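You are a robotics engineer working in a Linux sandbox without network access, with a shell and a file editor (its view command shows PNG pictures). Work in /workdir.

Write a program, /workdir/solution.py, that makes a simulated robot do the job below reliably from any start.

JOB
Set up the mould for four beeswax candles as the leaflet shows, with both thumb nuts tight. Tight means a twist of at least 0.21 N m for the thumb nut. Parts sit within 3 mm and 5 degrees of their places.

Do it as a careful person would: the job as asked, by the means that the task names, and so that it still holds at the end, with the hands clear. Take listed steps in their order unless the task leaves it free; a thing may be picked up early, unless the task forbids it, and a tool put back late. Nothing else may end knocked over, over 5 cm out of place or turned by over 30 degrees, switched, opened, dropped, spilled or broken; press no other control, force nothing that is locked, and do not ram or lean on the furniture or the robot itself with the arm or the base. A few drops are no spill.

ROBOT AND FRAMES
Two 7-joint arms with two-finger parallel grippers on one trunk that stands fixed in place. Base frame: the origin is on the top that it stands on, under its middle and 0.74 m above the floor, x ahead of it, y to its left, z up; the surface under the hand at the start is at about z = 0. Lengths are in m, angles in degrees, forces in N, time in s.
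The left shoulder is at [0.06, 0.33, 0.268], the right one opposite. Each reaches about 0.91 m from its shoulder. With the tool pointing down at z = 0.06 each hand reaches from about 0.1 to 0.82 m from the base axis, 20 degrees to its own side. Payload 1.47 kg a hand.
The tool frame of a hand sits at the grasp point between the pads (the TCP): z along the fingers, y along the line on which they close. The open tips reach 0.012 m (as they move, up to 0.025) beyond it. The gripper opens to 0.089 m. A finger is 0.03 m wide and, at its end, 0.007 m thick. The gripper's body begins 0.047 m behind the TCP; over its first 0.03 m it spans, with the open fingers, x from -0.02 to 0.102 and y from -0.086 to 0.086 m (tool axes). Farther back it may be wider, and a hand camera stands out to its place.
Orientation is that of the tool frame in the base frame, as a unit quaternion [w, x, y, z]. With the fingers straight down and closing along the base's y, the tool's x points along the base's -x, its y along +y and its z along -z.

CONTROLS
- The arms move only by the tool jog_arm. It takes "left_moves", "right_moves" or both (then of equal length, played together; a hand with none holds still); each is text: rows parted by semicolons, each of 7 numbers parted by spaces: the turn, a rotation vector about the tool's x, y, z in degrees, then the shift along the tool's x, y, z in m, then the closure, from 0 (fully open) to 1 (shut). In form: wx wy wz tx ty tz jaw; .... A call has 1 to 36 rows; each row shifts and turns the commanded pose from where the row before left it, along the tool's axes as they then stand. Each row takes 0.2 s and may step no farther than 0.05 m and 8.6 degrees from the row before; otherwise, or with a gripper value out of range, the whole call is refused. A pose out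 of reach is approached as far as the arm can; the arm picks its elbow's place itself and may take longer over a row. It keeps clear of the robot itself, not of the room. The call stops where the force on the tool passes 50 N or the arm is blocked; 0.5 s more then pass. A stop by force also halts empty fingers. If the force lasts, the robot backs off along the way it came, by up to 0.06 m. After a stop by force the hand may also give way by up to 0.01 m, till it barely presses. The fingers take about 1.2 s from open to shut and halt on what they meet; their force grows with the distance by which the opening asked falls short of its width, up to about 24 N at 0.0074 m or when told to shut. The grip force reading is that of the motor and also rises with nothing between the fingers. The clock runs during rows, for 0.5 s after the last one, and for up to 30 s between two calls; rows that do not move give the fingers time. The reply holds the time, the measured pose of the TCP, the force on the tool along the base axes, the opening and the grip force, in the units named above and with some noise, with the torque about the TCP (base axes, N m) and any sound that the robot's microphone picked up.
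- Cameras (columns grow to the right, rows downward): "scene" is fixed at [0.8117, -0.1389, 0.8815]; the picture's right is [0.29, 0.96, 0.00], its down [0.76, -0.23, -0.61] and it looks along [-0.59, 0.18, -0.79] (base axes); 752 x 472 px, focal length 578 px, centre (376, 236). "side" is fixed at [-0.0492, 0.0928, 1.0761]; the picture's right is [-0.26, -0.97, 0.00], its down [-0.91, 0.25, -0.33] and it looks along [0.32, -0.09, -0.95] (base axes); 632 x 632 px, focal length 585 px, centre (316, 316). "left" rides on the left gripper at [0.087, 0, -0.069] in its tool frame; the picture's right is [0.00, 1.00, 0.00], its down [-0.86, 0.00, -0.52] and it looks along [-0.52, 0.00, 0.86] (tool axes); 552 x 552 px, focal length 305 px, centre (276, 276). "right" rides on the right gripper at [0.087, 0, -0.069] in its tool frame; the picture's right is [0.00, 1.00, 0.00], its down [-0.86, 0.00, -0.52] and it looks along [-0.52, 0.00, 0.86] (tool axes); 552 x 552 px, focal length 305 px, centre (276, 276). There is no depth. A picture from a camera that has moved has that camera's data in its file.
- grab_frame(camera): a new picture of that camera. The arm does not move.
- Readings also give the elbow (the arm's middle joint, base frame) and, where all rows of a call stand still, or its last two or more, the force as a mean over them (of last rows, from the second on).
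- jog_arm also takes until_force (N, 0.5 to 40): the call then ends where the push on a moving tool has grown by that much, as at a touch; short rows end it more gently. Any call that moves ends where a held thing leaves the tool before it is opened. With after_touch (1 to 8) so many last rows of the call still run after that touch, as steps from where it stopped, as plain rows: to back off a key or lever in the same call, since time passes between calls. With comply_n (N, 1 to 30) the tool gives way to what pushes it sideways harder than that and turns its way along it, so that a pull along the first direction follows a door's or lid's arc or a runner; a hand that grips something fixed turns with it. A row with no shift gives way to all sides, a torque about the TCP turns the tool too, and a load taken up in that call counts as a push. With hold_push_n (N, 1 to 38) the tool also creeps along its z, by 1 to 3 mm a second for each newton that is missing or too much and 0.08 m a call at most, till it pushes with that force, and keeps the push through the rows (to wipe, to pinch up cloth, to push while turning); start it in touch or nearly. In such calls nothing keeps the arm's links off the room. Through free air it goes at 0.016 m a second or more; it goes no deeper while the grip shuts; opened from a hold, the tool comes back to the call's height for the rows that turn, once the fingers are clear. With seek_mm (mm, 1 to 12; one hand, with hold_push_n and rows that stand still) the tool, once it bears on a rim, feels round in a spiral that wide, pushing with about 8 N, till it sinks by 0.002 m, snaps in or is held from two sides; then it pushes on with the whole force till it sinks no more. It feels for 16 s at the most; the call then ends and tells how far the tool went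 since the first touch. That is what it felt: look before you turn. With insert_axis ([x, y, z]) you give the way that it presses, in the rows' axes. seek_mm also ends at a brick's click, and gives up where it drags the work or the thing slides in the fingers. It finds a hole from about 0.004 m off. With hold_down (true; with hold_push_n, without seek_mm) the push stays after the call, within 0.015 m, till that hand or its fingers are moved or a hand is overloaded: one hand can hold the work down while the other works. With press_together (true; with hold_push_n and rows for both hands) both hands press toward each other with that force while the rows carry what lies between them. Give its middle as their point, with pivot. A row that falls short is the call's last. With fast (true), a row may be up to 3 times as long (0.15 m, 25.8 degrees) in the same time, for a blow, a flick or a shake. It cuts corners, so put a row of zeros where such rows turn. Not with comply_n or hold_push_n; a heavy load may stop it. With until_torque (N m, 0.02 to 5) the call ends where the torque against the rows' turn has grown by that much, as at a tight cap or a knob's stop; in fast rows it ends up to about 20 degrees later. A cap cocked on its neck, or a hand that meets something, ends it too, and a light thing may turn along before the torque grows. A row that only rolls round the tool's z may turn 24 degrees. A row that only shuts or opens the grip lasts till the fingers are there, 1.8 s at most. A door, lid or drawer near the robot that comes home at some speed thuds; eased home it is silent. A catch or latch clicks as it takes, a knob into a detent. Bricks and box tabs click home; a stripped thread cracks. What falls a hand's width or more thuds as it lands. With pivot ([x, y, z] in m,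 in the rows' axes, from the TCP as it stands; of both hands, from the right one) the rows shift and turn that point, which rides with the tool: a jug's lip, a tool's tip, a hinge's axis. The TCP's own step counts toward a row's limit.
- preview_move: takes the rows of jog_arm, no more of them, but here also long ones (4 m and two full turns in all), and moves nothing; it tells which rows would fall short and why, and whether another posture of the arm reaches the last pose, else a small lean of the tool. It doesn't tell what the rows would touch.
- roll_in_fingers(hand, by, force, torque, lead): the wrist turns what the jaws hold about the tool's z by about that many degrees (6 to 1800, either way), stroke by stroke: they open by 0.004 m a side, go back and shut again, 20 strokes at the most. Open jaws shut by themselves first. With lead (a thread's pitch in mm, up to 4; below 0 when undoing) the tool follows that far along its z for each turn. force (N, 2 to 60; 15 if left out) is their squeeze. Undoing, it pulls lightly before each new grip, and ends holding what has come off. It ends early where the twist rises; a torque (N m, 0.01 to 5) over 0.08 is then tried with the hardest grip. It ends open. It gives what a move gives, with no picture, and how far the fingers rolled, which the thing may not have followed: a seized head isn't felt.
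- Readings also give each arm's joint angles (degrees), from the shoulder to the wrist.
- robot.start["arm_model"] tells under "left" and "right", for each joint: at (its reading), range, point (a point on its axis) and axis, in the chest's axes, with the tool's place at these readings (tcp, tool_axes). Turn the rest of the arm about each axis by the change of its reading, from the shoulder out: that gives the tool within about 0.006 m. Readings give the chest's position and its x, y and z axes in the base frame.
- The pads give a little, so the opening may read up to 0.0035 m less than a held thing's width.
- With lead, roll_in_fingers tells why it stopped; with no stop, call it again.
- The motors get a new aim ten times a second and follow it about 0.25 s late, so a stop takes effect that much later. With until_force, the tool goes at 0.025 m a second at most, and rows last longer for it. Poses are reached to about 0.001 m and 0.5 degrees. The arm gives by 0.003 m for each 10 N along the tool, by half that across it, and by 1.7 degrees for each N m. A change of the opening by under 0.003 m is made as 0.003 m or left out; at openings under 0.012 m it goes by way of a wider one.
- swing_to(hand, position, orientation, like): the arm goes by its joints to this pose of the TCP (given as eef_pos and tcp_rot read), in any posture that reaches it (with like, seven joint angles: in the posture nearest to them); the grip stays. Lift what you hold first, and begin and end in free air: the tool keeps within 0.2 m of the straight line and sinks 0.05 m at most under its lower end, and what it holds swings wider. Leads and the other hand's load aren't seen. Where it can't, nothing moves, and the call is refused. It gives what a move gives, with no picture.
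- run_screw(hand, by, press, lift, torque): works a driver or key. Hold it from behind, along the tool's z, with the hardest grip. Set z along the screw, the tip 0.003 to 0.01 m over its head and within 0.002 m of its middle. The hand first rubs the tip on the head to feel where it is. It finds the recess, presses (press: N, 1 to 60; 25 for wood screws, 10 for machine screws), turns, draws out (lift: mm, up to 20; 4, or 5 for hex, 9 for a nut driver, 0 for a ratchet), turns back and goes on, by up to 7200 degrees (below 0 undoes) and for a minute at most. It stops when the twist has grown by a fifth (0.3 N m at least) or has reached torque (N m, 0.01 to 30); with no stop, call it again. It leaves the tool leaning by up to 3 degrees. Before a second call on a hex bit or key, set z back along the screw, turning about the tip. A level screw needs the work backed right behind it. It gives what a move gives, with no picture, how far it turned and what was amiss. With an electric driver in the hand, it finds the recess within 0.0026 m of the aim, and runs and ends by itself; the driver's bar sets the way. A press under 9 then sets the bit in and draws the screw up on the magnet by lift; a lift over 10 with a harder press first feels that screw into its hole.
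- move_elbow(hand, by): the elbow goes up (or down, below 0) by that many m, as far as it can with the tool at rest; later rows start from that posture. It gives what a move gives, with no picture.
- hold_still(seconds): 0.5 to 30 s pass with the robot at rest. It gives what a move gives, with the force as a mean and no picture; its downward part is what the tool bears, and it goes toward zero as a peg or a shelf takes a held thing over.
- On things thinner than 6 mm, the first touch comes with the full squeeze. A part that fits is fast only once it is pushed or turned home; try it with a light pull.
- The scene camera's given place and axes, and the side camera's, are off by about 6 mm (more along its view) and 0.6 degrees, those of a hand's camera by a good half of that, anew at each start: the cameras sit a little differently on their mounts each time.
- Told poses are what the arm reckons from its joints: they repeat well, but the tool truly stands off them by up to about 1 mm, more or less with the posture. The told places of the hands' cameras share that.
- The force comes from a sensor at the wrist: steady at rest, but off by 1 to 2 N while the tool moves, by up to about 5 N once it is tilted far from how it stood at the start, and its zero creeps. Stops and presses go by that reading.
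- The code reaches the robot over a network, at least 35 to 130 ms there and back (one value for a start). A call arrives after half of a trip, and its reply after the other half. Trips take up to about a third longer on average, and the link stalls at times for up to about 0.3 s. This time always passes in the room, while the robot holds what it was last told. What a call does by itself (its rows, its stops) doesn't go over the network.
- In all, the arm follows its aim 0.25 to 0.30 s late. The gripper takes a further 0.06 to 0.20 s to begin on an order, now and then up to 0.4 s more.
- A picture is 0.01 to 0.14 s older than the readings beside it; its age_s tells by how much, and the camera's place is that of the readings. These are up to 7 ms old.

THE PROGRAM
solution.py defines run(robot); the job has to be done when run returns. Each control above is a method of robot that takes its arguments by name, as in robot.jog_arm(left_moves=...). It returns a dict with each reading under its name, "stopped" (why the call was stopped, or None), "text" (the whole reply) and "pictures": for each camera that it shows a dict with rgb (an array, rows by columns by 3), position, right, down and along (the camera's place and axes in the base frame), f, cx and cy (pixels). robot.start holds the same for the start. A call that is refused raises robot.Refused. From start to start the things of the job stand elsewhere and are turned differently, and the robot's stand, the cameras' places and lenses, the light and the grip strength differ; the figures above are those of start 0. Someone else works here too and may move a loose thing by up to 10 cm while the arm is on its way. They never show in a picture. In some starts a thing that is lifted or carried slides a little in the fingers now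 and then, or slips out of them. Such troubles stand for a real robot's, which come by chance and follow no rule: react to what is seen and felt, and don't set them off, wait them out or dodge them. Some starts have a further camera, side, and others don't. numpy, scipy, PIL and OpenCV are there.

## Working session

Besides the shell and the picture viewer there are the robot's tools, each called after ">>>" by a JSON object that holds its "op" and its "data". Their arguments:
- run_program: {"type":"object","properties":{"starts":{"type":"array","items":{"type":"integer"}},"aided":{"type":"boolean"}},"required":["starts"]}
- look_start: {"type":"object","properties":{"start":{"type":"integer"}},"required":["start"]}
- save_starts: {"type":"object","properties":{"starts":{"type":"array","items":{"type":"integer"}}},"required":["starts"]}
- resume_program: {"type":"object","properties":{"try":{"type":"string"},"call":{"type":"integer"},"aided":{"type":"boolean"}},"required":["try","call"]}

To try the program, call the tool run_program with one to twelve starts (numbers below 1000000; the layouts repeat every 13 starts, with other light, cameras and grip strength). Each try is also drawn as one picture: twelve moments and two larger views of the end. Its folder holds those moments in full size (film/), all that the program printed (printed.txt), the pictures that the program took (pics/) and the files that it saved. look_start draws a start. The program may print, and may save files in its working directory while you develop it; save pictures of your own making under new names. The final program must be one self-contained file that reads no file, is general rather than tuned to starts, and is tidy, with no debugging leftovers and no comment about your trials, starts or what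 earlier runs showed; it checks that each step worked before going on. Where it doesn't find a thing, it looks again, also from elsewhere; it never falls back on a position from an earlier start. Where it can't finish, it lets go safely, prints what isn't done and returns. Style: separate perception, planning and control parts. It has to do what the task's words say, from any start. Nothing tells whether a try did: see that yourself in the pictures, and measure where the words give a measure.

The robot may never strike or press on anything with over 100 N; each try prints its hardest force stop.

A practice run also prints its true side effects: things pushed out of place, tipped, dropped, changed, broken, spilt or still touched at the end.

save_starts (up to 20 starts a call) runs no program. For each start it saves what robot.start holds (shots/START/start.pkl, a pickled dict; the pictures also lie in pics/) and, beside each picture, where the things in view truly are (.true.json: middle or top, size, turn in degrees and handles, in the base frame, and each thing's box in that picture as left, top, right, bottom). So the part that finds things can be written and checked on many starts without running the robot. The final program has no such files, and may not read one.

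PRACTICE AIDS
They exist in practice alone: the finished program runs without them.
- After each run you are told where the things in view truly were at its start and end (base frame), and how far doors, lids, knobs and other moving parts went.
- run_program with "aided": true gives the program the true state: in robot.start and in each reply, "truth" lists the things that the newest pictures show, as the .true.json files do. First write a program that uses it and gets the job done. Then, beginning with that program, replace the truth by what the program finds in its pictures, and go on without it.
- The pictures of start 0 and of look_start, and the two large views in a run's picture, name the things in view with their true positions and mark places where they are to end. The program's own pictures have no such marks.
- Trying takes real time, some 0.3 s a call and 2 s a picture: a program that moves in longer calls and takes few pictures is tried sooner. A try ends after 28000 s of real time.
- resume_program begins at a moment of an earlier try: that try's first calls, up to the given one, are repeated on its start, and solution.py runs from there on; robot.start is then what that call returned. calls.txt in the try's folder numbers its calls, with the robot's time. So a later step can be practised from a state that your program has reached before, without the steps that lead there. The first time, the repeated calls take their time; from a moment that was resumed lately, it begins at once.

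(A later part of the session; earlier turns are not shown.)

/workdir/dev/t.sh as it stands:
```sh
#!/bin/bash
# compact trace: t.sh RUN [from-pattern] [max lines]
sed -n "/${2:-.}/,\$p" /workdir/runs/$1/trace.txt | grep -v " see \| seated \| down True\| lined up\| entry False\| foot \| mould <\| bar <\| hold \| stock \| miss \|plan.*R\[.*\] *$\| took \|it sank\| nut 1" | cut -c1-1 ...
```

>>> {"op": "run_program", "data": {"starts": [32,33,34,35,36,37,38,39,40,41,42,43]}}

```text
start 32: the program ran to its end; ended at 784 s after 596 calls; force stops 0; side effects: none; picture: runs/042_start32/film.png
truly, at the start (base frame, m): mould foot middle [0.208, 0.029, 0.063], turned -98.0 degrees; mould tube middle [0.218, -0.183, 0.048], turned -93.0 degrees; wick pin middle [0.369, -0.167, 0.065], turned -93.0 degrees; mould tube middle [0.212, -0.282, 0.048], turned -93.0 degrees; wick pin middle [0.366, -0.217, 0.065], turned -93.0 degrees; mould tube middle [0.298, -0.187, 0.048], turned -93.0 degrees; wick pin middle [0.363, -0.266, 0.065], turned -93.0 degrees; mould tube middle [0.292, -0.287, 0.048], turned -93.0 degrees; wick pin middle [0.36, -0.317, 0.065], turned -93.0 degrees; pouring pan middle [0.333, 0.32, 0.025], turned -90.0 degrees; wick bar middle [0.261, 0.32, 0.021], turned -90.0 degrees; thumb nut middle [0.201, 0.37, 0.015], turned -90.0 degrees; thumb nut middle [0.201, 0.27, 0.015], turned -90.0 degrees; mould leaflet middle [0.558, 0.004, 0.133], turned -99.0 degrees; mould tube board middle [0.28, -0.236, 0.027], turned -93.0 degrees; mould pan board middle [0.273, 0.32, 0.008], turned -90.0 degrees
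truly, at the end (base frame, m): mould foot middle [0.208, 0.029, 0.063], turned -97.0 degrees; mould tube middle [0.206, 0.005, 0.056], turned 127.0 degrees; wick pin middle [0.198, -0.043, 0.085], turned -106.0 degrees; mould tube middle [0.199, -0.043, 0.056], turned 152.0 degrees; wick pin middle [0.204, 0.004, 0.085], turned -105.0 degrees; mould tube middle [0.217, 0.101, 0.056], turned 139.0 degrees; wick pin middle [0.21, 0.052, 0.085], turned -106.0 degrees; mould tube middle [0.212, 0.053, 0.056], turned 159.0 degrees; wick pin middle [0.216, 0.099, 0.085], turned -105.0 degrees; pouring pan middle [0.208, 0.028, 0.104], turned -97.0 degrees; wick bar middle [0.207, 0.028, 0.119], turned -97.0 degrees; thumb nut middle [0.194, -0.084, 0.107], turned -132.0 degrees; thumb nut middle [0.223, 0.142, 0.107], turned -106.0 degrees; yellow t-shirt middle [0.287, -0.485, 0.033], its own corners (two of the hem, then the upper outer ends) [[0.29, -0.551, 0.002], [0.292, -0.495, 0.001], [0.385, -0.457, 0.001], [0.209, -0.543, 0.006]], the middle of its top edge [0.293, -0.403, 0.002], 20% lying open; mould pan board middle [0.273, 0.32, 0.008], turned -90.0 degrees; mould tube board middle [0.279, -0.237, 0.027], turned -93.0 degrees
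The mould is set up.
end t 784.4

start 33: the program ran to its end; ended at 844 s after 618 calls; force stops 0; side effects: none; picture: runs/042_start33/film.png
truly, at the start (base frame, m): mould foot middle [0.217, 0.026, 0.063], turned -87.0 degrees; mould tube middle [0.208, -0.18, 0.048], turned -90.0 degrees; wick pin middle [0.358, -0.156, 0.065], turned -90.0 degrees; mould tube middle [0.208, -0.28, 0.048], turned -90.0 degrees; wick pin middle [0.358, -0.206, 0.065], turned -90.0 degrees; mould tube middle [0.288, -0.18, 0.048], turned -90.0 degrees; wick pin middle [0.357, -0.255, 0.065], turned -90.0 degrees; mould tube middle [0.288, -0.28, 0.048], turned -90.0 degrees; wick pin middle [0.358, -0.306, 0.065], turned -90.0 degrees; pouring pan middle [0.335, 0.333, 0.025], turned -86.0 degrees; wick bar middle [0.264, 0.329, 0.021], turned -86.0 degrees; thumb nut middle [0.201, 0.375, 0.015], turned -86.0 degrees; thumb nut middle [0.207, 0.275, 0.015], turned -86.0 degrees; mould pan board middle [0.276, 0.33, 0.008], turned -86.0 degrees; mould leaflet middle [0.577, -0.032, 0.133], turned -83.0 degrees; mould tube board middle [0.273, -0.23, 0.027], turned -90.0 degrees
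truly, at the end (base frame, m): mould foot middle [0.217, 0.026, 0.063], turned -87.0 degrees; mould tube middle [0.218, 0.002, 0.056], turned 138.0 degrees; wick pin middle [0.22, -0.048, 0.085], turned -88.0 degrees; mould tube middle [0.221, -0.046, 0.056], turned 165.0 degrees; wick pin middle [0.217, 0.0, 0.085], turned -87.0 degrees; mould tube middle [0.212, 0.097, 0.056], turned 133.0 degrees; wick pin middle [0.215, 0.048, 0.085], turned -88.0 degrees; mould tube middle [0.216, 0.05, 0.056], turned 170.0 degrees; wick pin middle [0.212, 0.096, 0.085], turned -86.0 degrees; pouring pan middle [0.216, 0.025, 0.104], turned -87.0 degrees; wick bar middle [0.216, 0.025, 0.119], turned -87.0 degrees; thumb nut middle [0.223, -0.088, 0.107], turned -128.0 degrees; thumb nut middle [0.21, 0.139, 0.107], turned -85.0 degrees; yellow t-shirt middle [0.287, -0.485, 0.033], its own corners (two of the hem, then the upper outer ends) [[0.29, -0.551, 0.002], [0.292, -0.495, 0.001], [0.385, -0.457, 0.001], [0.209, -0.542, 0.006]], the middle of its top edge [0.293, -0.403, 0.002], 20% lying open; mould pan board middle [0.276, 0.33, 0.008], turned -86.0 degrees; mould tube board middle [0.273, -0.23, 0.027], turned -90.0 degrees
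The mould is set up.
end t 844.0

start 34: the program ran to its end; ended at 856 s after 664 calls; force stops 0; side effects: none; picture: runs/042_start34/film.png
truly, at the start (base frame, m): mould foot middle [0.217, 0.024, 0.063], turned -89.0 degrees; mould tube middle [0.208, -0.18, 0.048], turned -90.0 degrees; wick pin middle [0.358, -0.156, 0.065], turned -90.0 degrees; mould tube middle [0.208, -0.28, 0.048], turned -90.0 degrees; wick pin middle [0.358, -0.206, 0.065], turned -90.0 degrees; mould tube middle [0.288, -0.18, 0.048], turned -90.0 degrees; wick pin middle [0.357, -0.255, 0.065], turned -90.0 degrees; mould tube middle [0.288, -0.28, 0.048], turned -90.0 degrees; wick pin middle [0.357, -0.306, 0.065], turned -90.0 degrees; pouring pan middle [0.34, 0.318, 0.025], turned -89.0 degrees; wick bar middle [0.268, 0.317, 0.021], turned -89.0 degrees; thumb nut middle [0.208, 0.367, 0.015], turned -89.0 degrees; thumb nut middle [0.209, 0.267, 0.015], turned -89.0 degrees; mould leaflet middle [0.582, -0.058, 0.133], turned -82.0 degrees; mould tube board middle [0.273, -0.23, 0.027], turned -90.0 degrees; mould pan board middle [0.28, 0.318, 0.008], turned -89.0 degrees
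truly, at the end (base frame, m): mould foot middle [0.217, 0.025, 0.063], turned -89.0 degrees; mould tube middle [0.217, 0.001, 0.056], turned 135.0 degrees; wick pin middle [0.217, -0.048, 0.085], turned -90.0 degrees; mould tube middle [0.218, -0.047, 0.056], turned 162.0 degrees; wick pin middle [0.216, 0.0, 0.085], turned -90.0 degrees; mould tube middle [0.215, 0.097, 0.056], turned 147.0 degrees; wick pin middle [0.215, 0.047, 0.085], turned -89.0 degrees; mould tube middle [0.216, 0.049, 0.056], turned 167.0 degrees; wick pin middle [0.214, 0.095, 0.085], turned -78.0 degrees; pouring pan middle [0.216, 0.026, 0.104], turned -89.0 degrees; wick bar middle [0.216, 0.024, 0.119], turned -89.0 degrees; thumb nut middle [0.219, -0.089, 0.107], turned -123.0 degrees; thumb nut middle [0.215, 0.139, 0.107], turned -98.0 degrees; yellow t-shirt middle [0.287, -0.485, 0.033], its own corners (two of the hem, then the upper outer ends) [[0.29, -0.551, 0.002], [0.292, -0.495, 0.001], [0.385, -0.457, 0.001], [0.209, -0.543, 0.006]], the middle of its top edge [0.293, -0.403, 0.002], 20% lying open; mould pan board middle [0.28, 0.318, 0.008], turned -89.0 degrees; mould tube board middle [0.272, -0.231, 0.027], turned -90.0 degrees
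The mould is set up.
end t 855.6

start 35: the program ran to its end; ended at 863 s after 700 calls; force stops 0; side effects: none; picture: runs/042_start35/film.png
truly, at the start (base frame, m): mould foot middle [0.23, 0.023, 0.063], turned -81.0 degrees; mould tube middle [0.208, -0.18, 0.048], turned -90.0 degrees; wick pin middle [0.358, -0.156, 0.065], turned -90.0 degrees; mould tube middle [0.208, -0.28, 0.048], turned -90.0 degrees; wick pin middle [0.358, -0.206, 0.065], turned -90.0 degrees; mould tube middle [0.288, -0.18, 0.048], turned -90.0 degrees; wick pin middle [0.357, -0.255, 0.065], turned -90.0 degrees; mould tube middle [0.288, -0.28, 0.048], turned -90.0 degrees; wick pin middle [0.357, -0.306, 0.065], turned -90.0 degrees; pouring pan middle [0.339, 0.333, 0.025], turned -84.0 degrees; wick bar middle [0.267, 0.325, 0.021], turned -84.0 degrees; thumb nut middle [0.202, 0.369, 0.015], turned -84.0 degrees; thumb nut middle [0.212, 0.27, 0.015], turned -84.0 degrees; mould leaflet middle [0.59, 0.029, 0.133], turned -87.0 degrees; mould pan board middle [0.279, 0.327, 0.008], turned -84.0 degrees; mould tube board middle [0.273, -0.23, 0.027], turned -90.0 degrees
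truly, at the end (base frame, m): mould foot middle [0.23, 0.023, 0.063], turned -81.0 degrees; mould tube middle [0.234, 0.0, 0.056], turned 144.0 degrees; wick pin middle [0.241, -0.048, 0.085], turned -81.0 degrees; mould tube middle [0.241, -0.048, 0.056], turned 171.0 degrees; wick pin middle [0.234, -0.001, 0.085], turned -81.0 degrees; mould tube middle [0.218, 0.095, 0.056], turned 156.0 degrees; wick pin middle [0.227, 0.047, 0.085], turned -81.0 degrees; mould tube middle [0.226, 0.047, 0.056], turned 175.0 degrees; wick pin middle [0.219, 0.095, 0.085], turned -80.0 degrees; pouring pan middle [0.23, 0.024, 0.104], turned -81.0 degrees; wick bar middle [0.23, 0.023, 0.119], turned -81.0 degrees; thumb nut middle [0.248, -0.089, 0.107], turned -111.0 degrees; thumb nut middle [0.212, 0.136, 0.107], turned -82.0 degrees; yellow t-shirt middle [0.287, -0.485, 0.033], its own corners (two of the hem, then the upper outer ends) [[0.29, -0.551, 0.002], [0.292, -0.495, 0.001], [0.385, -0.457, 0.001], [0.209, -0.543, 0.006]], the middle of its top edge [0.293, -0.403, 0.002], 20% lying open; mould pan board middle [0.279, 0.327, 0.008], turned -84.0 degrees; mould tube board middle [0.272, -0.23, 0.027], turned -90.0 degrees
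The mould is set up.
end t 863.4

start 36: the program ran to its end; ended at 807 s after 604 calls; force stops 0; side effects: none; picture: runs/042_start36/film.png
truly, at the start (base frame, m): mould foot middle [0.229, 0.02, 0.063], turned -92.0 degrees; mould tube middle [0.208, -0.18, 0.048], turned -90.0 degrees; wick pin middle [0.358, -0.156, 0.065], turned -90.0 degrees; mould tube middle [0.208, -0.28, 0.048], turned -90.0 degrees; wick pin middle [0.358, -0.206, 0.065], turned -90.0 degrees; mould tube middle [0.288, -0.18, 0.048], turned -90.0 degrees; wick pin middle [0.357, -0.255, 0.065], turned -90.0 degrees; mould tube middle [0.288, -0.28, 0.048], turned -90.0 degrees; wick pin middle [0.357, -0.306, 0.065], turned -90.0 degrees; pouring pan middle [0.342, 0.337, 0.025], turned -86.0 degrees; wick bar middle [0.27, 0.332, 0.021], turned -86.0 degrees; thumb nut middle [0.206, 0.377, 0.015], turned -86.0 degrees; thumb nut middle [0.214, 0.277, 0.015], turned -86.0 degrees; mould leaflet middle [0.601, 0.128, 0.133], turned -89.0 degrees; mould pan board middle [0.282, 0.333, 0.008], turned -86.0 degrees; mould tube board middle [0.273, -0.23, 0.027], turned -90.0 degrees
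truly, at the end (base frame, m): mould foot middle [0.229, 0.02, 0.063], turned -92.0 degrees; mould tube middle [0.229, -0.004, 0.056], turned 132.0 degrees; wick pin middle [0.226, -0.053, 0.085], turned -92.0 degrees; mould tube middle [0.227, -0.051, 0.056], turned 160.0 degrees; wick pin middle [0.227, -0.005, 0.085], turned -93.0 degrees; mould tube middle [0.231, 0.092, 0.056], turned 144.0 degrees; wick pin middle [0.229, 0.043, 0.085], turned -92.0 degrees; mould tube middle [0.23, 0.044, 0.056], turned 165.0 degrees; wick pin middle [0.23, 0.091, 0.085], turned -92.0 degrees; pouring pan middle [0.229, 0.02, 0.104], turned -92.0 degrees; wick bar middle [0.228, 0.019, 0.119], turned -92.0 degrees; thumb nut middle [0.225, -0.094, 0.107], turned -126.0 degrees; thumb nut middle [0.232, 0.134, 0.107], turned -111.0 degrees; yellow t-shirt middle [0.287, -0.485, 0.033], its own corners (two of the hem, then the upper outer ends) [[0.29, -0.551, 0.002], [0.292, -0.495, 0.001], [0.385, -0.457, 0.001], [0.209, -0.543, 0.006]], the middle of its top edge [0.293, -0.403, 0.002], 20% lying open; mould pan board middle [0.282, 0.333, 0.008], turned -86.0 degrees; mould tube board middle [0.273, -0.231, 0.027], turned -90.0 degrees
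The mould is set up.
end t 807.1

start 37: the program ran to its end; ended at 342 s after 232 calls; force stops 0; side effects: none; picture: runs/042_start37/film.png
truly, at the start (base frame, m): mould foot middle [0.218, 0.033, 0.063], turned -90.0 degrees; mould tube middle [0.211, -0.187, 0.048], turned -86.0 degrees; wick pin middle [0.358, -0.152, 0.065], turned -86.0 degrees; mould tube middle [0.218, -0.287, 0.048], turned -86.0 degrees; wick pin middle [0.362, -0.201, 0.065], turned -86.0 degrees; mould tube middle [0.29, -0.181, 0.048], turned -86.0 degrees; wick pin middle [0.365, -0.251, 0.065], turned -86.0 degrees; mould tube middle [0.298, -0.281, 0.048], turned -86.0 degrees; wick pin middle [0.37, -0.301, 0.065], turned -86.0 degrees; pouring pan middle [0.333, 0.32, 0.025], turned -90.0 degrees; wick bar middle [0.261, 0.32, 0.021], turned -90.0 degrees; thumb nut middle [0.201, 0.37, 0.015], turned -90.0 degrees; thumb nut middle [0.201, 0.27, 0.015], turned -90.0 degrees; mould leaflet middle [0.591, 0.008, 0.133], turned -90.0 degrees; mould tube board middle [0.279, -0.232, 0.027], turned -86.0 degrees; mould pan board middle [0.273, 0.32, 0.008], turned -90.0 degrees
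truly, at the end (base frame, m): mould foot middle [0.218, 0.033, 0.063], turned -90.0 degrees; mould tube middle [0.217, 0.009, 0.056], turned 141.0 degrees; wick pin middle [0.358, -0.152, 0.065], turned -86.0 degrees; mould tube middle [0.217, -0.039, 0.056], turned 169.0 degrees; wick pin middle [0.362, -0.201, 0.065], turned -86.0 degrees; mould tube middle [0.217, 0.105, 0.056], turned 152.0 degrees; wick pin middle [0.365, -0.251, 0.065], turned -86.0 degrees; mould tube middle [0.217, 0.057, 0.056], turned 173.0 degrees; wick pin middle [0.369, -0.301, 0.065], turned -86.0 degrees; pouring pan middle [0.218, 0.032, 0.105], turned -90.0 degrees; wick bar middle [0.261, 0.32, 0.021], turned -90.0 degrees; thumb nut middle [0.201, 0.37, 0.015], turned -90.0 degrees; thumb nut middle [0.201, 0.27, 0.015], turned -90.0 degrees; yellow t-shirt middle [0.287, -0.485, 0.033], its own corners (two of the hem, then the upper outer ends) [[0.29, -0.551, 0.002], [0.292, -0.495, 0.001], [0.385, -0.457, 0.001], [0.209, -0.543, 0.006]], the middle of its top edge [0.293, -0.403, 0.002], 20% lying open; mould pan board middle [0.273, 0.32, 0.008], turned -90.0 degrees; mould tube board middle [0.279, -0.232, 0.027], turned -86.0 degrees
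Stopped because the mould is not where it was. Not done: lay the pouring pan on, put the thumb nuts on, tighten the thumb nuts, lay the wick bar on, hang the wick pins in, check the mould.
end t 341.8

start 38: the program ran to its end; ended at 793 s after 595 calls; force stops 0; side effects: none; picture: runs/042_start38/film.png
truly, at the start (base frame, m): mould foot middle [0.215, 0.02, 0.063], turned -86.0 degrees; mould tube middle [0.208, -0.18, 0.048], turned -90.0 degrees; wick pin middle [0.358, -0.156, 0.065], turned -90.0 degrees; mould tube middle [0.208, -0.28, 0.048], turned -90.0 degrees; wick pin middle [0.358, -0.206, 0.065], turned -90.0 degrees; mould tube middle [0.288, -0.18, 0.048], turned -90.0 degrees; wick pin middle [0.357, -0.255, 0.065], turned -90.0 degrees; mould tube middle [0.288, -0.28, 0.048], turned -90.0 degrees; wick pin middle [0.358, -0.306, 0.065], turned -90.0 degrees; pouring pan middle [0.341, 0.332, 0.025], turned -85.0 degrees; wick bar middle [0.269, 0.325, 0.021], turned -85.0 degrees; thumb nut middle [0.205, 0.37, 0.015], turned -85.0 degrees; thumb nut middle [0.214, 0.27, 0.015], turned -85.0 degrees; mould leaflet middle [0.576, 0.018, 0.133], turned -82.0 degrees; mould tube board middle [0.273, -0.23, 0.027], turned -90.0 degrees; mould pan board middle [0.281, 0.326, 0.008], turned -85.0 degrees
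truly, at the end (base frame, m): mould foot middle [0.214, 0.02, 0.063], turned -85.0 degrees; mould tube middle [0.217, -0.004, 0.056], turned 139.0 degrees; wick pin middle [0.22, -0.053, 0.085], turned -87.0 degrees; mould tube middle [0.221, -0.052, 0.056], turned 167.0 degrees; wick pin middle [0.217, -0.005, 0.085], turned -86.0 degrees; mould tube middle [0.209, 0.092, 0.056], turned 151.0 degrees; wick pin middle [0.212, 0.043, 0.085], turned -86.0 degrees; mould tube middle [0.213, 0.044, 0.056], turned 170.0 degrees; wick pin middle [0.209, 0.09, 0.085], turned -85.0 degrees; pouring pan middle [0.214, 0.02, 0.104], turned -85.0 degrees; wick bar middle [0.214, 0.019, 0.119], turned -85.0 degrees; thumb nut middle [0.224, -0.094, 0.107], turned -122.0 degrees; thumb nut middle [0.205, 0.133, 0.107], turned -85.0 degrees; yellow t-shirt middle [0.287, -0.485, 0.033], its own corners (two of the hem, then the upper outer ends) [[0.29, -0.551, 0.002], [0.292, -0.495, 0.001], [0.385, -0.457, 0.001], [0.209, -0.542, 0.006]], the middle of its top edge [0.293, -0.403, 0.002], 20% lying open; mould pan board middle [0.281, 0.326, 0.008], turned -85.0 degrees; mould tube board middle [0.273, -0.23, 0.027], turned -90.0 degrees
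The mould is set up.
end t 792.5

start 39: the program ran to its end; ended at 782 s after 588 calls; force stops 0; side effects: none; picture: runs/042_start39/film.png
truly, at the start (base frame, m): mould foot middle [0.219, 0.024, 0.063], turned -92.0 degrees; mould tube middle [0.214, -0.189, 0.048], turned -94.0 degrees; wick pin middle [0.365, -0.177, 0.065], turned -94.0 degrees; mould tube middle [0.207, -0.289, 0.048], turned -94.0 degrees; wick pin middle [0.362, -0.226, 0.065], turned -94.0 degrees; mould tube middle [0.294, -0.195, 0.048], turned -94.0 degrees; wick pin middle [0.357, -0.276, 0.065], turned -94.0 degrees; mould tube middle [0.287, -0.295, 0.048], turned -94.0 degrees; wick pin middle [0.354, -0.326, 0.065], turned -94.0 degrees; pouring pan middle [0.343, 0.335, 0.025], turned -82.0 degrees; wick bar middle [0.272, 0.324, 0.021], turned -82.0 degrees; thumb nut middle [0.205, 0.365, 0.015], turned -82.0 degrees; thumb nut middle [0.22, 0.266, 0.015], turned -82.0 degrees; mould leaflet middle [0.579, 0.02, 0.133], turned -83.0 degrees; mould pan board middle [0.284, 0.326, 0.008], turned -82.0 degrees; mould tube board middle [0.275, -0.244, 0.027], turned -94.0 degrees
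truly, at the end (base frame, m): mould foot middle [0.219, 0.024, 0.063], turned -92.0 degrees; mould tube middle [0.218, 0.0, 0.056], turned 132.0 degrees; wick pin middle [0.216, -0.047, 0.085], turned -101.0 degrees; mould tube middle [0.216, -0.048, 0.056], turned 159.0 degrees; wick pin middle [0.218, 0.001, 0.085], turned -101.0 degrees; mould tube middle [0.222, 0.096, 0.056], turned 144.0 degrees; wick pin middle [0.219, 0.049, 0.085], turned -104.0 degrees; mould tube middle [0.22, 0.048, 0.056], turned 163.0 degrees; wick pin middle [0.222, 0.097, 0.085], turned -101.0 degrees; pouring pan middle [0.219, 0.024, 0.104], turned -93.0 degrees; wick bar middle [0.219, 0.025, 0.119], turned -92.0 degrees; thumb nut middle [0.215, -0.09, 0.107], turned -113.0 degrees; thumb nut middle [0.224, 0.138, 0.107], turned -104.0 degrees; yellow t-shirt middle [0.287, -0.485, 0.033], its own corners (two of the hem, then the upper outer ends) [[0.29, -0.551, 0.002], [0.292, -0.495, 0.001], [0.385, -0.457, 0.001], [0.209, -0.543, 0.006]], the middle of its top edge [0.293, -0.403, 0.002], 20% lying open; mould pan board middle [0.284, 0.326, 0.008], turned -82.0 degrees; mould tube board middle [0.275, -0.245, 0.027], turned -94.0 degrees
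The mould is set up.
end t 781.5

start 40: the program ran to its end; ended at 1112 s after 769 calls; force stops 0; side effects: none; picture: runs/042_start40/film.png
truly, at the start (base frame, m): mould foot middle [0.228, 0.031, 0.063], turned -93.0 degrees; mould tube middle [0.21, -0.184, 0.048], turned -95.0 degrees; wick pin middle [0.361, -0.172, 0.065], turned -95.0 degrees; mould tube middle [0.202, -0.284, 0.048], turned -95.0 degrees; wick pin middle [0.357, -0.222, 0.065], turned -95.0 degrees; mould tube middle [0.289, -0.191, 0.048], turned -95.0 degrees; wick pin middle [0.352, -0.271, 0.065], turned -95.0 degrees; mould tube middle [0.281, -0.29, 0.048], turned -95.0 degrees; wick pin middle [0.349, -0.321, 0.065], turned -95.0 degrees; pouring pan middle [0.338, 0.341, 0.025], turned -83.0 degrees; wick bar middle [0.267, 0.331, 0.021], turned -83.0 degrees; thumb nut middle [0.201, 0.373, 0.015], turned -83.0 degrees; thumb nut middle [0.214, 0.274, 0.015], turned -83.0 degrees; mould pan board middle [0.279, 0.333, 0.008], turned -83.0 degrees; mould leaflet middle [0.579, 0.012, 0.133], turned -82.0 degrees; mould tube board middle [0.27, -0.239, 0.027], turned -95.0 degrees
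truly, at the end (base frame, m): mould foot middle [0.228, 0.031, 0.063], turned -93.0 degrees; mould tube middle [0.227, 0.007, 0.056], turned 131.0 degrees; wick pin middle [0.224, -0.042, 0.085], turned -105.0 degrees; mould tube middle [0.224, -0.041, 0.056], turned 154.0 degrees; wick pin middle [0.227, 0.006, 0.085], turned -104.0 degrees; mould tube middle [0.233, 0.103, 0.056], turned 141.0 degrees; wick pin middle [0.23, 0.054, 0.085], turned -103.0 degrees; mould tube middle [0.23, 0.055, 0.056], turned 162.0 degrees; wick pin middle [0.232, 0.103, 0.085], turned -108.0 degrees; pouring pan middle [0.228, 0.031, 0.104], turned -93.0 degrees; wick bar middle [0.229, 0.03, 0.119], turned -93.0 degrees; thumb nut middle [0.221, -0.083, 0.107], turned -137.0 degrees; thumb nut middle [0.234, 0.145, 0.107], turned -135.0 degrees; yellow t-shirt middle [0.287, -0.485, 0.033], its own corners (two of the hem, then the upper outer ends) [[0.29, -0.551, 0.002], [0.292, -0.495, 0.001], [0.385, -0.457, 0.001], [0.209, -0.543, 0.006]], the middle of its top edge [0.293, -0.403, 0.002], 20% lying open; mould pan board middle [0.279, 0.333, 0.008], turned -83.0 degrees; mould tube board middle [0.27, -0.239, 0.027], turned -95.0 degrees
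The mould is set up.
end t 1111.6

start 41: the program ran to its end; ended at 857 s after 633 calls; force stops 0; side effects: none; picture: runs/042_start41/film.png
truly, at the start (base frame, m): mould foot middle [0.224, 0.02, 0.063], turned -93.0 degrees; mould tube middle [0.208, -0.18, 0.048], turned -90.0 degrees; wick pin middle [0.358, -0.156, 0.065], turned -90.0 degrees; mould tube middle [0.208, -0.28, 0.048], turned -90.0 degrees; wick pin middle [0.358, -0.206, 0.065], turned -90.0 degrees; mould tube middle [0.288, -0.18, 0.048], turned -90.0 degrees; wick pin middle [0.357, -0.255, 0.065], turned -90.0 degrees; mould tube middle [0.288, -0.28, 0.048], turned -90.0 degrees; wick pin middle [0.357, -0.306, 0.065], turned -90.0 degrees; pouring pan middle [0.349, 0.337, 0.025], turned -85.0 degrees; wick bar middle [0.277, 0.33, 0.021], turned -85.0 degrees; thumb nut middle [0.213, 0.375, 0.015], turned -85.0 degrees; thumb nut middle [0.222, 0.275, 0.015], turned -85.0 degrees; mould leaflet middle [0.568, 0.127, 0.133], turned -80.0 degrees; mould tube board middle [0.273, -0.23, 0.027], turned -90.0 degrees; mould pan board middle [0.289, 0.332, 0.008], turned -85.0 degrees
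truly, at the end (base frame, m): mould foot middle [0.224, 0.02, 0.063], turned -93.0 degrees; mould tube middle [0.223, -0.004, 0.056], turned 133.0 degrees; wick pin middle [0.221, -0.053, 0.085], turned -92.0 degrees; mould tube middle [0.221, -0.052, 0.056], turned 160.0 degrees; wick pin middle [0.223, -0.005, 0.085], turned -92.0 degrees; mould tube middle [0.227, 0.092, 0.056], turned 144.0 degrees; wick pin middle [0.225, 0.043, 0.085], turned -93.0 degrees; mould tube middle [0.225, 0.044, 0.056], turned 165.0 degrees; wick pin middle [0.227, 0.09, 0.085], turned -91.0 degrees; pouring pan middle [0.224, 0.021, 0.104], turned -93.0 degrees; wick bar middle [0.224, 0.019, 0.119], turned -92.0 degrees; thumb nut middle [0.219, -0.094, 0.107], turned -124.0 degrees; thumb nut middle [0.23, 0.134, 0.107], turned -102.0 degrees; yellow t-shirt middle [0.287, -0.485, 0.033], its own corners (two of the hem, then the upper outer ends) [[0.29, -0.551, 0.002], [0.292, -0.495, 0.001], [0.385, -0.457, 0.001], [0.209, -0.543, 0.006]], the middle of its top edge [0.293, -0.403, 0.002], 20% lying open; mould pan board middle [0.289, 0.332, 0.008], turned -85.0 degrees; mould tube board middle [0.273, -0.231, 0.027], turned -90.0 degrees
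The mould is set up.
end t 856.8

start 42: the program ran to its end; ended at 817 s after 619 calls; force stops 0; side effects: none; picture: runs/042_start42/film.png
truly, at the start (base frame, m): mould foot middle [0.215, 0.025, 0.063], turned -100.0 degrees; mould tube middle [0.22, -0.18, 0.048], turned -91.0 degrees; wick pin middle [0.37, -0.157, 0.065], turned -91.0 degrees; mould tube middle [0.219, -0.28, 0.048], turned -91.0 degrees; wick pin middle [0.37, -0.207, 0.065], turned -91.0 degrees; mould tube middle [0.3, -0.181, 0.048], turned -91.0 degrees; wick pin middle [0.369, -0.257, 0.065], turned -91.0 degrees; mould tube middle [0.299, -0.281, 0.048], turned -91.0 degrees; wick pin middle [0.369, -0.307, 0.065], turned -91.0 degrees; pouring pan middle [0.336, 0.32, 0.025], turned -92.0 degrees; wick bar middle [0.264, 0.322, 0.021], turned -92.0 degrees; thumb nut middle [0.206, 0.374, 0.015], turned -92.0 degrees; thumb nut middle [0.203, 0.274, 0.015], turned -92.0 degrees; mould leaflet middle [0.566, 0.06, 0.133], turned -87.0 degrees; mould pan board middle [0.276, 0.322, 0.008], turned -92.0 degrees; mould tube board middle [0.285, -0.231, 0.027], turned -91.0 degrees
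truly, at the end (base frame, m): mould foot middle [0.215, 0.025, 0.063], turned -100.0 degrees; mould tube middle [0.211, 0.001, 0.056], turned 126.0 degrees; wick pin middle [0.202, -0.047, 0.085], turned -102.0 degrees; mould tube middle [0.203, -0.046, 0.056], turned 154.0 degrees; wick pin middle [0.21, 0.0, 0.085], turned -101.0 degrees; mould tube middle [0.228, 0.096, 0.056], turned 138.0 degrees; wick pin middle [0.218, 0.048, 0.085], turned -103.0 degrees; mould tube middle [0.219, 0.049, 0.056], turned 158.0 degrees; wick pin middle [0.225, 0.096, 0.085], turned -101.0 degrees; pouring pan middle [0.215, 0.024, 0.104], turned -100.0 degrees; wick bar middle [0.214, 0.025, 0.119], turned -100.0 degrees; thumb nut middle [0.196, -0.087, 0.107], turned -148.0 degrees; thumb nut middle [0.234, 0.138, 0.107], turned -111.0 degrees; yellow t-shirt middle [0.287, -0.485, 0.033], its own corners (two of the hem, then the upper outer ends) [[0.29, -0.551, 0.002], [0.292, -0.495, 0.001], [0.385, -0.457, 0.001], [0.209, -0.543, 0.006]], the middle of its top edge [0.293, -0.403, 0.002], 20% lying open; mould pan board middle [0.276, 0.322, 0.008], turned -92.0 degrees; mould tube board middle [0.283, -0.231, 0.027], turned -91.0 degrees
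The mould is set up.
end t 816.6

start 43: the program ran to its end; ended at 860 s after 633 calls; force stops 0; side effects: none; picture: runs/042_start43/film.png
truly, at the start (base frame, m): mould foot middle [0.202, 0.024, 0.063], turned -90.0 degrees; mould tube middle [0.207, -0.189, 0.048], turned -86.0 degrees; wick pin middle [0.354, -0.153, 0.065], turned -86.0 degrees; mould tube middle [0.214, -0.288, 0.048], turned -86.0 degrees; wick pin middle [0.358, -0.203, 0.065], turned -86.0 degrees; mould tube middle [0.286, -0.183, 0.048], turned -86.0 degrees; wick pin middle [0.361, -0.252, 0.065], turned -86.0 degrees; mould tube middle [0.294, -0.282, 0.048], turned -86.0 degrees; wick pin middle [0.365, -0.303, 0.065], turned -86.0 degrees; pouring pan middle [0.333, 0.32, 0.025], turned -90.0 degrees; wick bar middle [0.261, 0.32, 0.021], turned -90.0 degrees; thumb nut middle [0.201, 0.37, 0.015], turned -90.0 degrees; thumb nut middle [0.201, 0.27, 0.015], turned -90.0 degrees; mould leaflet middle [0.582, 0.123, 0.133], turned -84.0 degrees; mould pan board middle [0.273, 0.32, 0.008], turned -90.0 degrees; mould tube board middle [0.275, -0.234, 0.027], turned -86.0 degrees
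truly, at the end (base frame, m): mould foot middle [0.202, 0.024, 0.063], turned -90.0 degrees; mould tube middle [0.202, 0.0, 0.056], turned 140.0 degrees; wick pin middle [0.202, -0.05, 0.085], turned -82.0 degrees; mould tube middle [0.202, -0.048, 0.056], turned 168.0 degrees; wick pin middle [0.202, -0.002, 0.085], turned -81.0 degrees; mould tube middle [0.201, 0.095, 0.056], turned 151.0 degrees; wick pin middle [0.202, 0.047, 0.085], turned -81.0 degrees; mould tube middle [0.202, 0.048, 0.056], turned 173.0 degrees; wick pin middle [0.202, 0.094, 0.085], turned -81.0 degrees; pouring pan middle [0.201, 0.023, 0.104], turned -90.0 degrees; wick bar middle [0.202, 0.023, 0.119], turned -90.0 degrees; thumb nut middle [0.202, -0.09, 0.107], turned -132.0 degrees; thumb nut middle [0.201, 0.138, 0.107], turned -179.0 degrees; yellow t-shirt middle [0.287, -0.485, 0.033], its own corners (two of the hem, then the upper outer ends) [[0.29, -0.551, 0.002], [0.292, -0.495, 0.001], [0.385, -0.457, 0.001], [0.209, -0.542, 0.006]], the middle of its top edge [0.293, -0.403, 0.002], 20% lying open; mould pan board middle [0.273, 0.32, 0.008], turned -90.0 degrees; mould tube board middle [0.276, -0.234, 0.027], turned -86.0 degrees
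The mould is set up.
end t 859.6
```

```bash
cd /workdir && ls runs | tail -20 && cat runs/042_start37/printed.txt | tail -20 && dev/t.sh 042_start37 "pan" 60
```

```text
039_start23
040_start24
040_start25
040_start26
040_start28
040_start29
040_start31
041_start28
042_start32
042_start33
042_start34
042_start35
042_start36
042_start37
042_start38
042_start39
042_start40
042_start41
042_start42
042_start43
Stopped because the mould is not where it was. Not done: lay the pouring pan on, put the thumb nuts on, tighten the thumb nuts, lay the wick bar on, hang the wick pins in, check the mould.
end t 341.8
t75 p15 CK 0 0
t114 p20 CK 1 1
t142 p25 CK 2 2
t170 p30 CK 3 3
t199 p35 CK 4 4
t222 p39 entry True <-0.5 -1.2 -0.7|-0.3 0.0 -0.1>
t226 p40 entry True <1.1 -0.6 -1.0|0.2 -0.0 0.0>
t232 p42 entry True <1.0 -0.4 -1.0|0.0 0.1 0.0>
t237 p43 entry True <-0.4 0.5 -0.1|0.1 -0.1 0.0>
t246 p45 SETBACK the pouring pan is not seen at its place
t254 p47 SETBACK the mould is not where it was
t261 p49 SETBACK the mould is not where it was
t268 p51 SETBACK the mould is not where it was
t274 p53 SETBACK the mould is not where it was
t281 p55 SETBACK the mould is not where it was
t288 p57 SETBACK the mould is not where it was
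t295 p59 SETBACK the mould is not where it was
t302 p61 SETBACK the mould is not where it was
t309 p63 SETBACK the mould is not where it was
t316 p65 SETBACK the mould is not where it was
t322 p67 SETBACK the mould is not where it was
t329 p69 SETBACK the mould is not where it was
t336 p71 SETBACK the mould is not where it was
```

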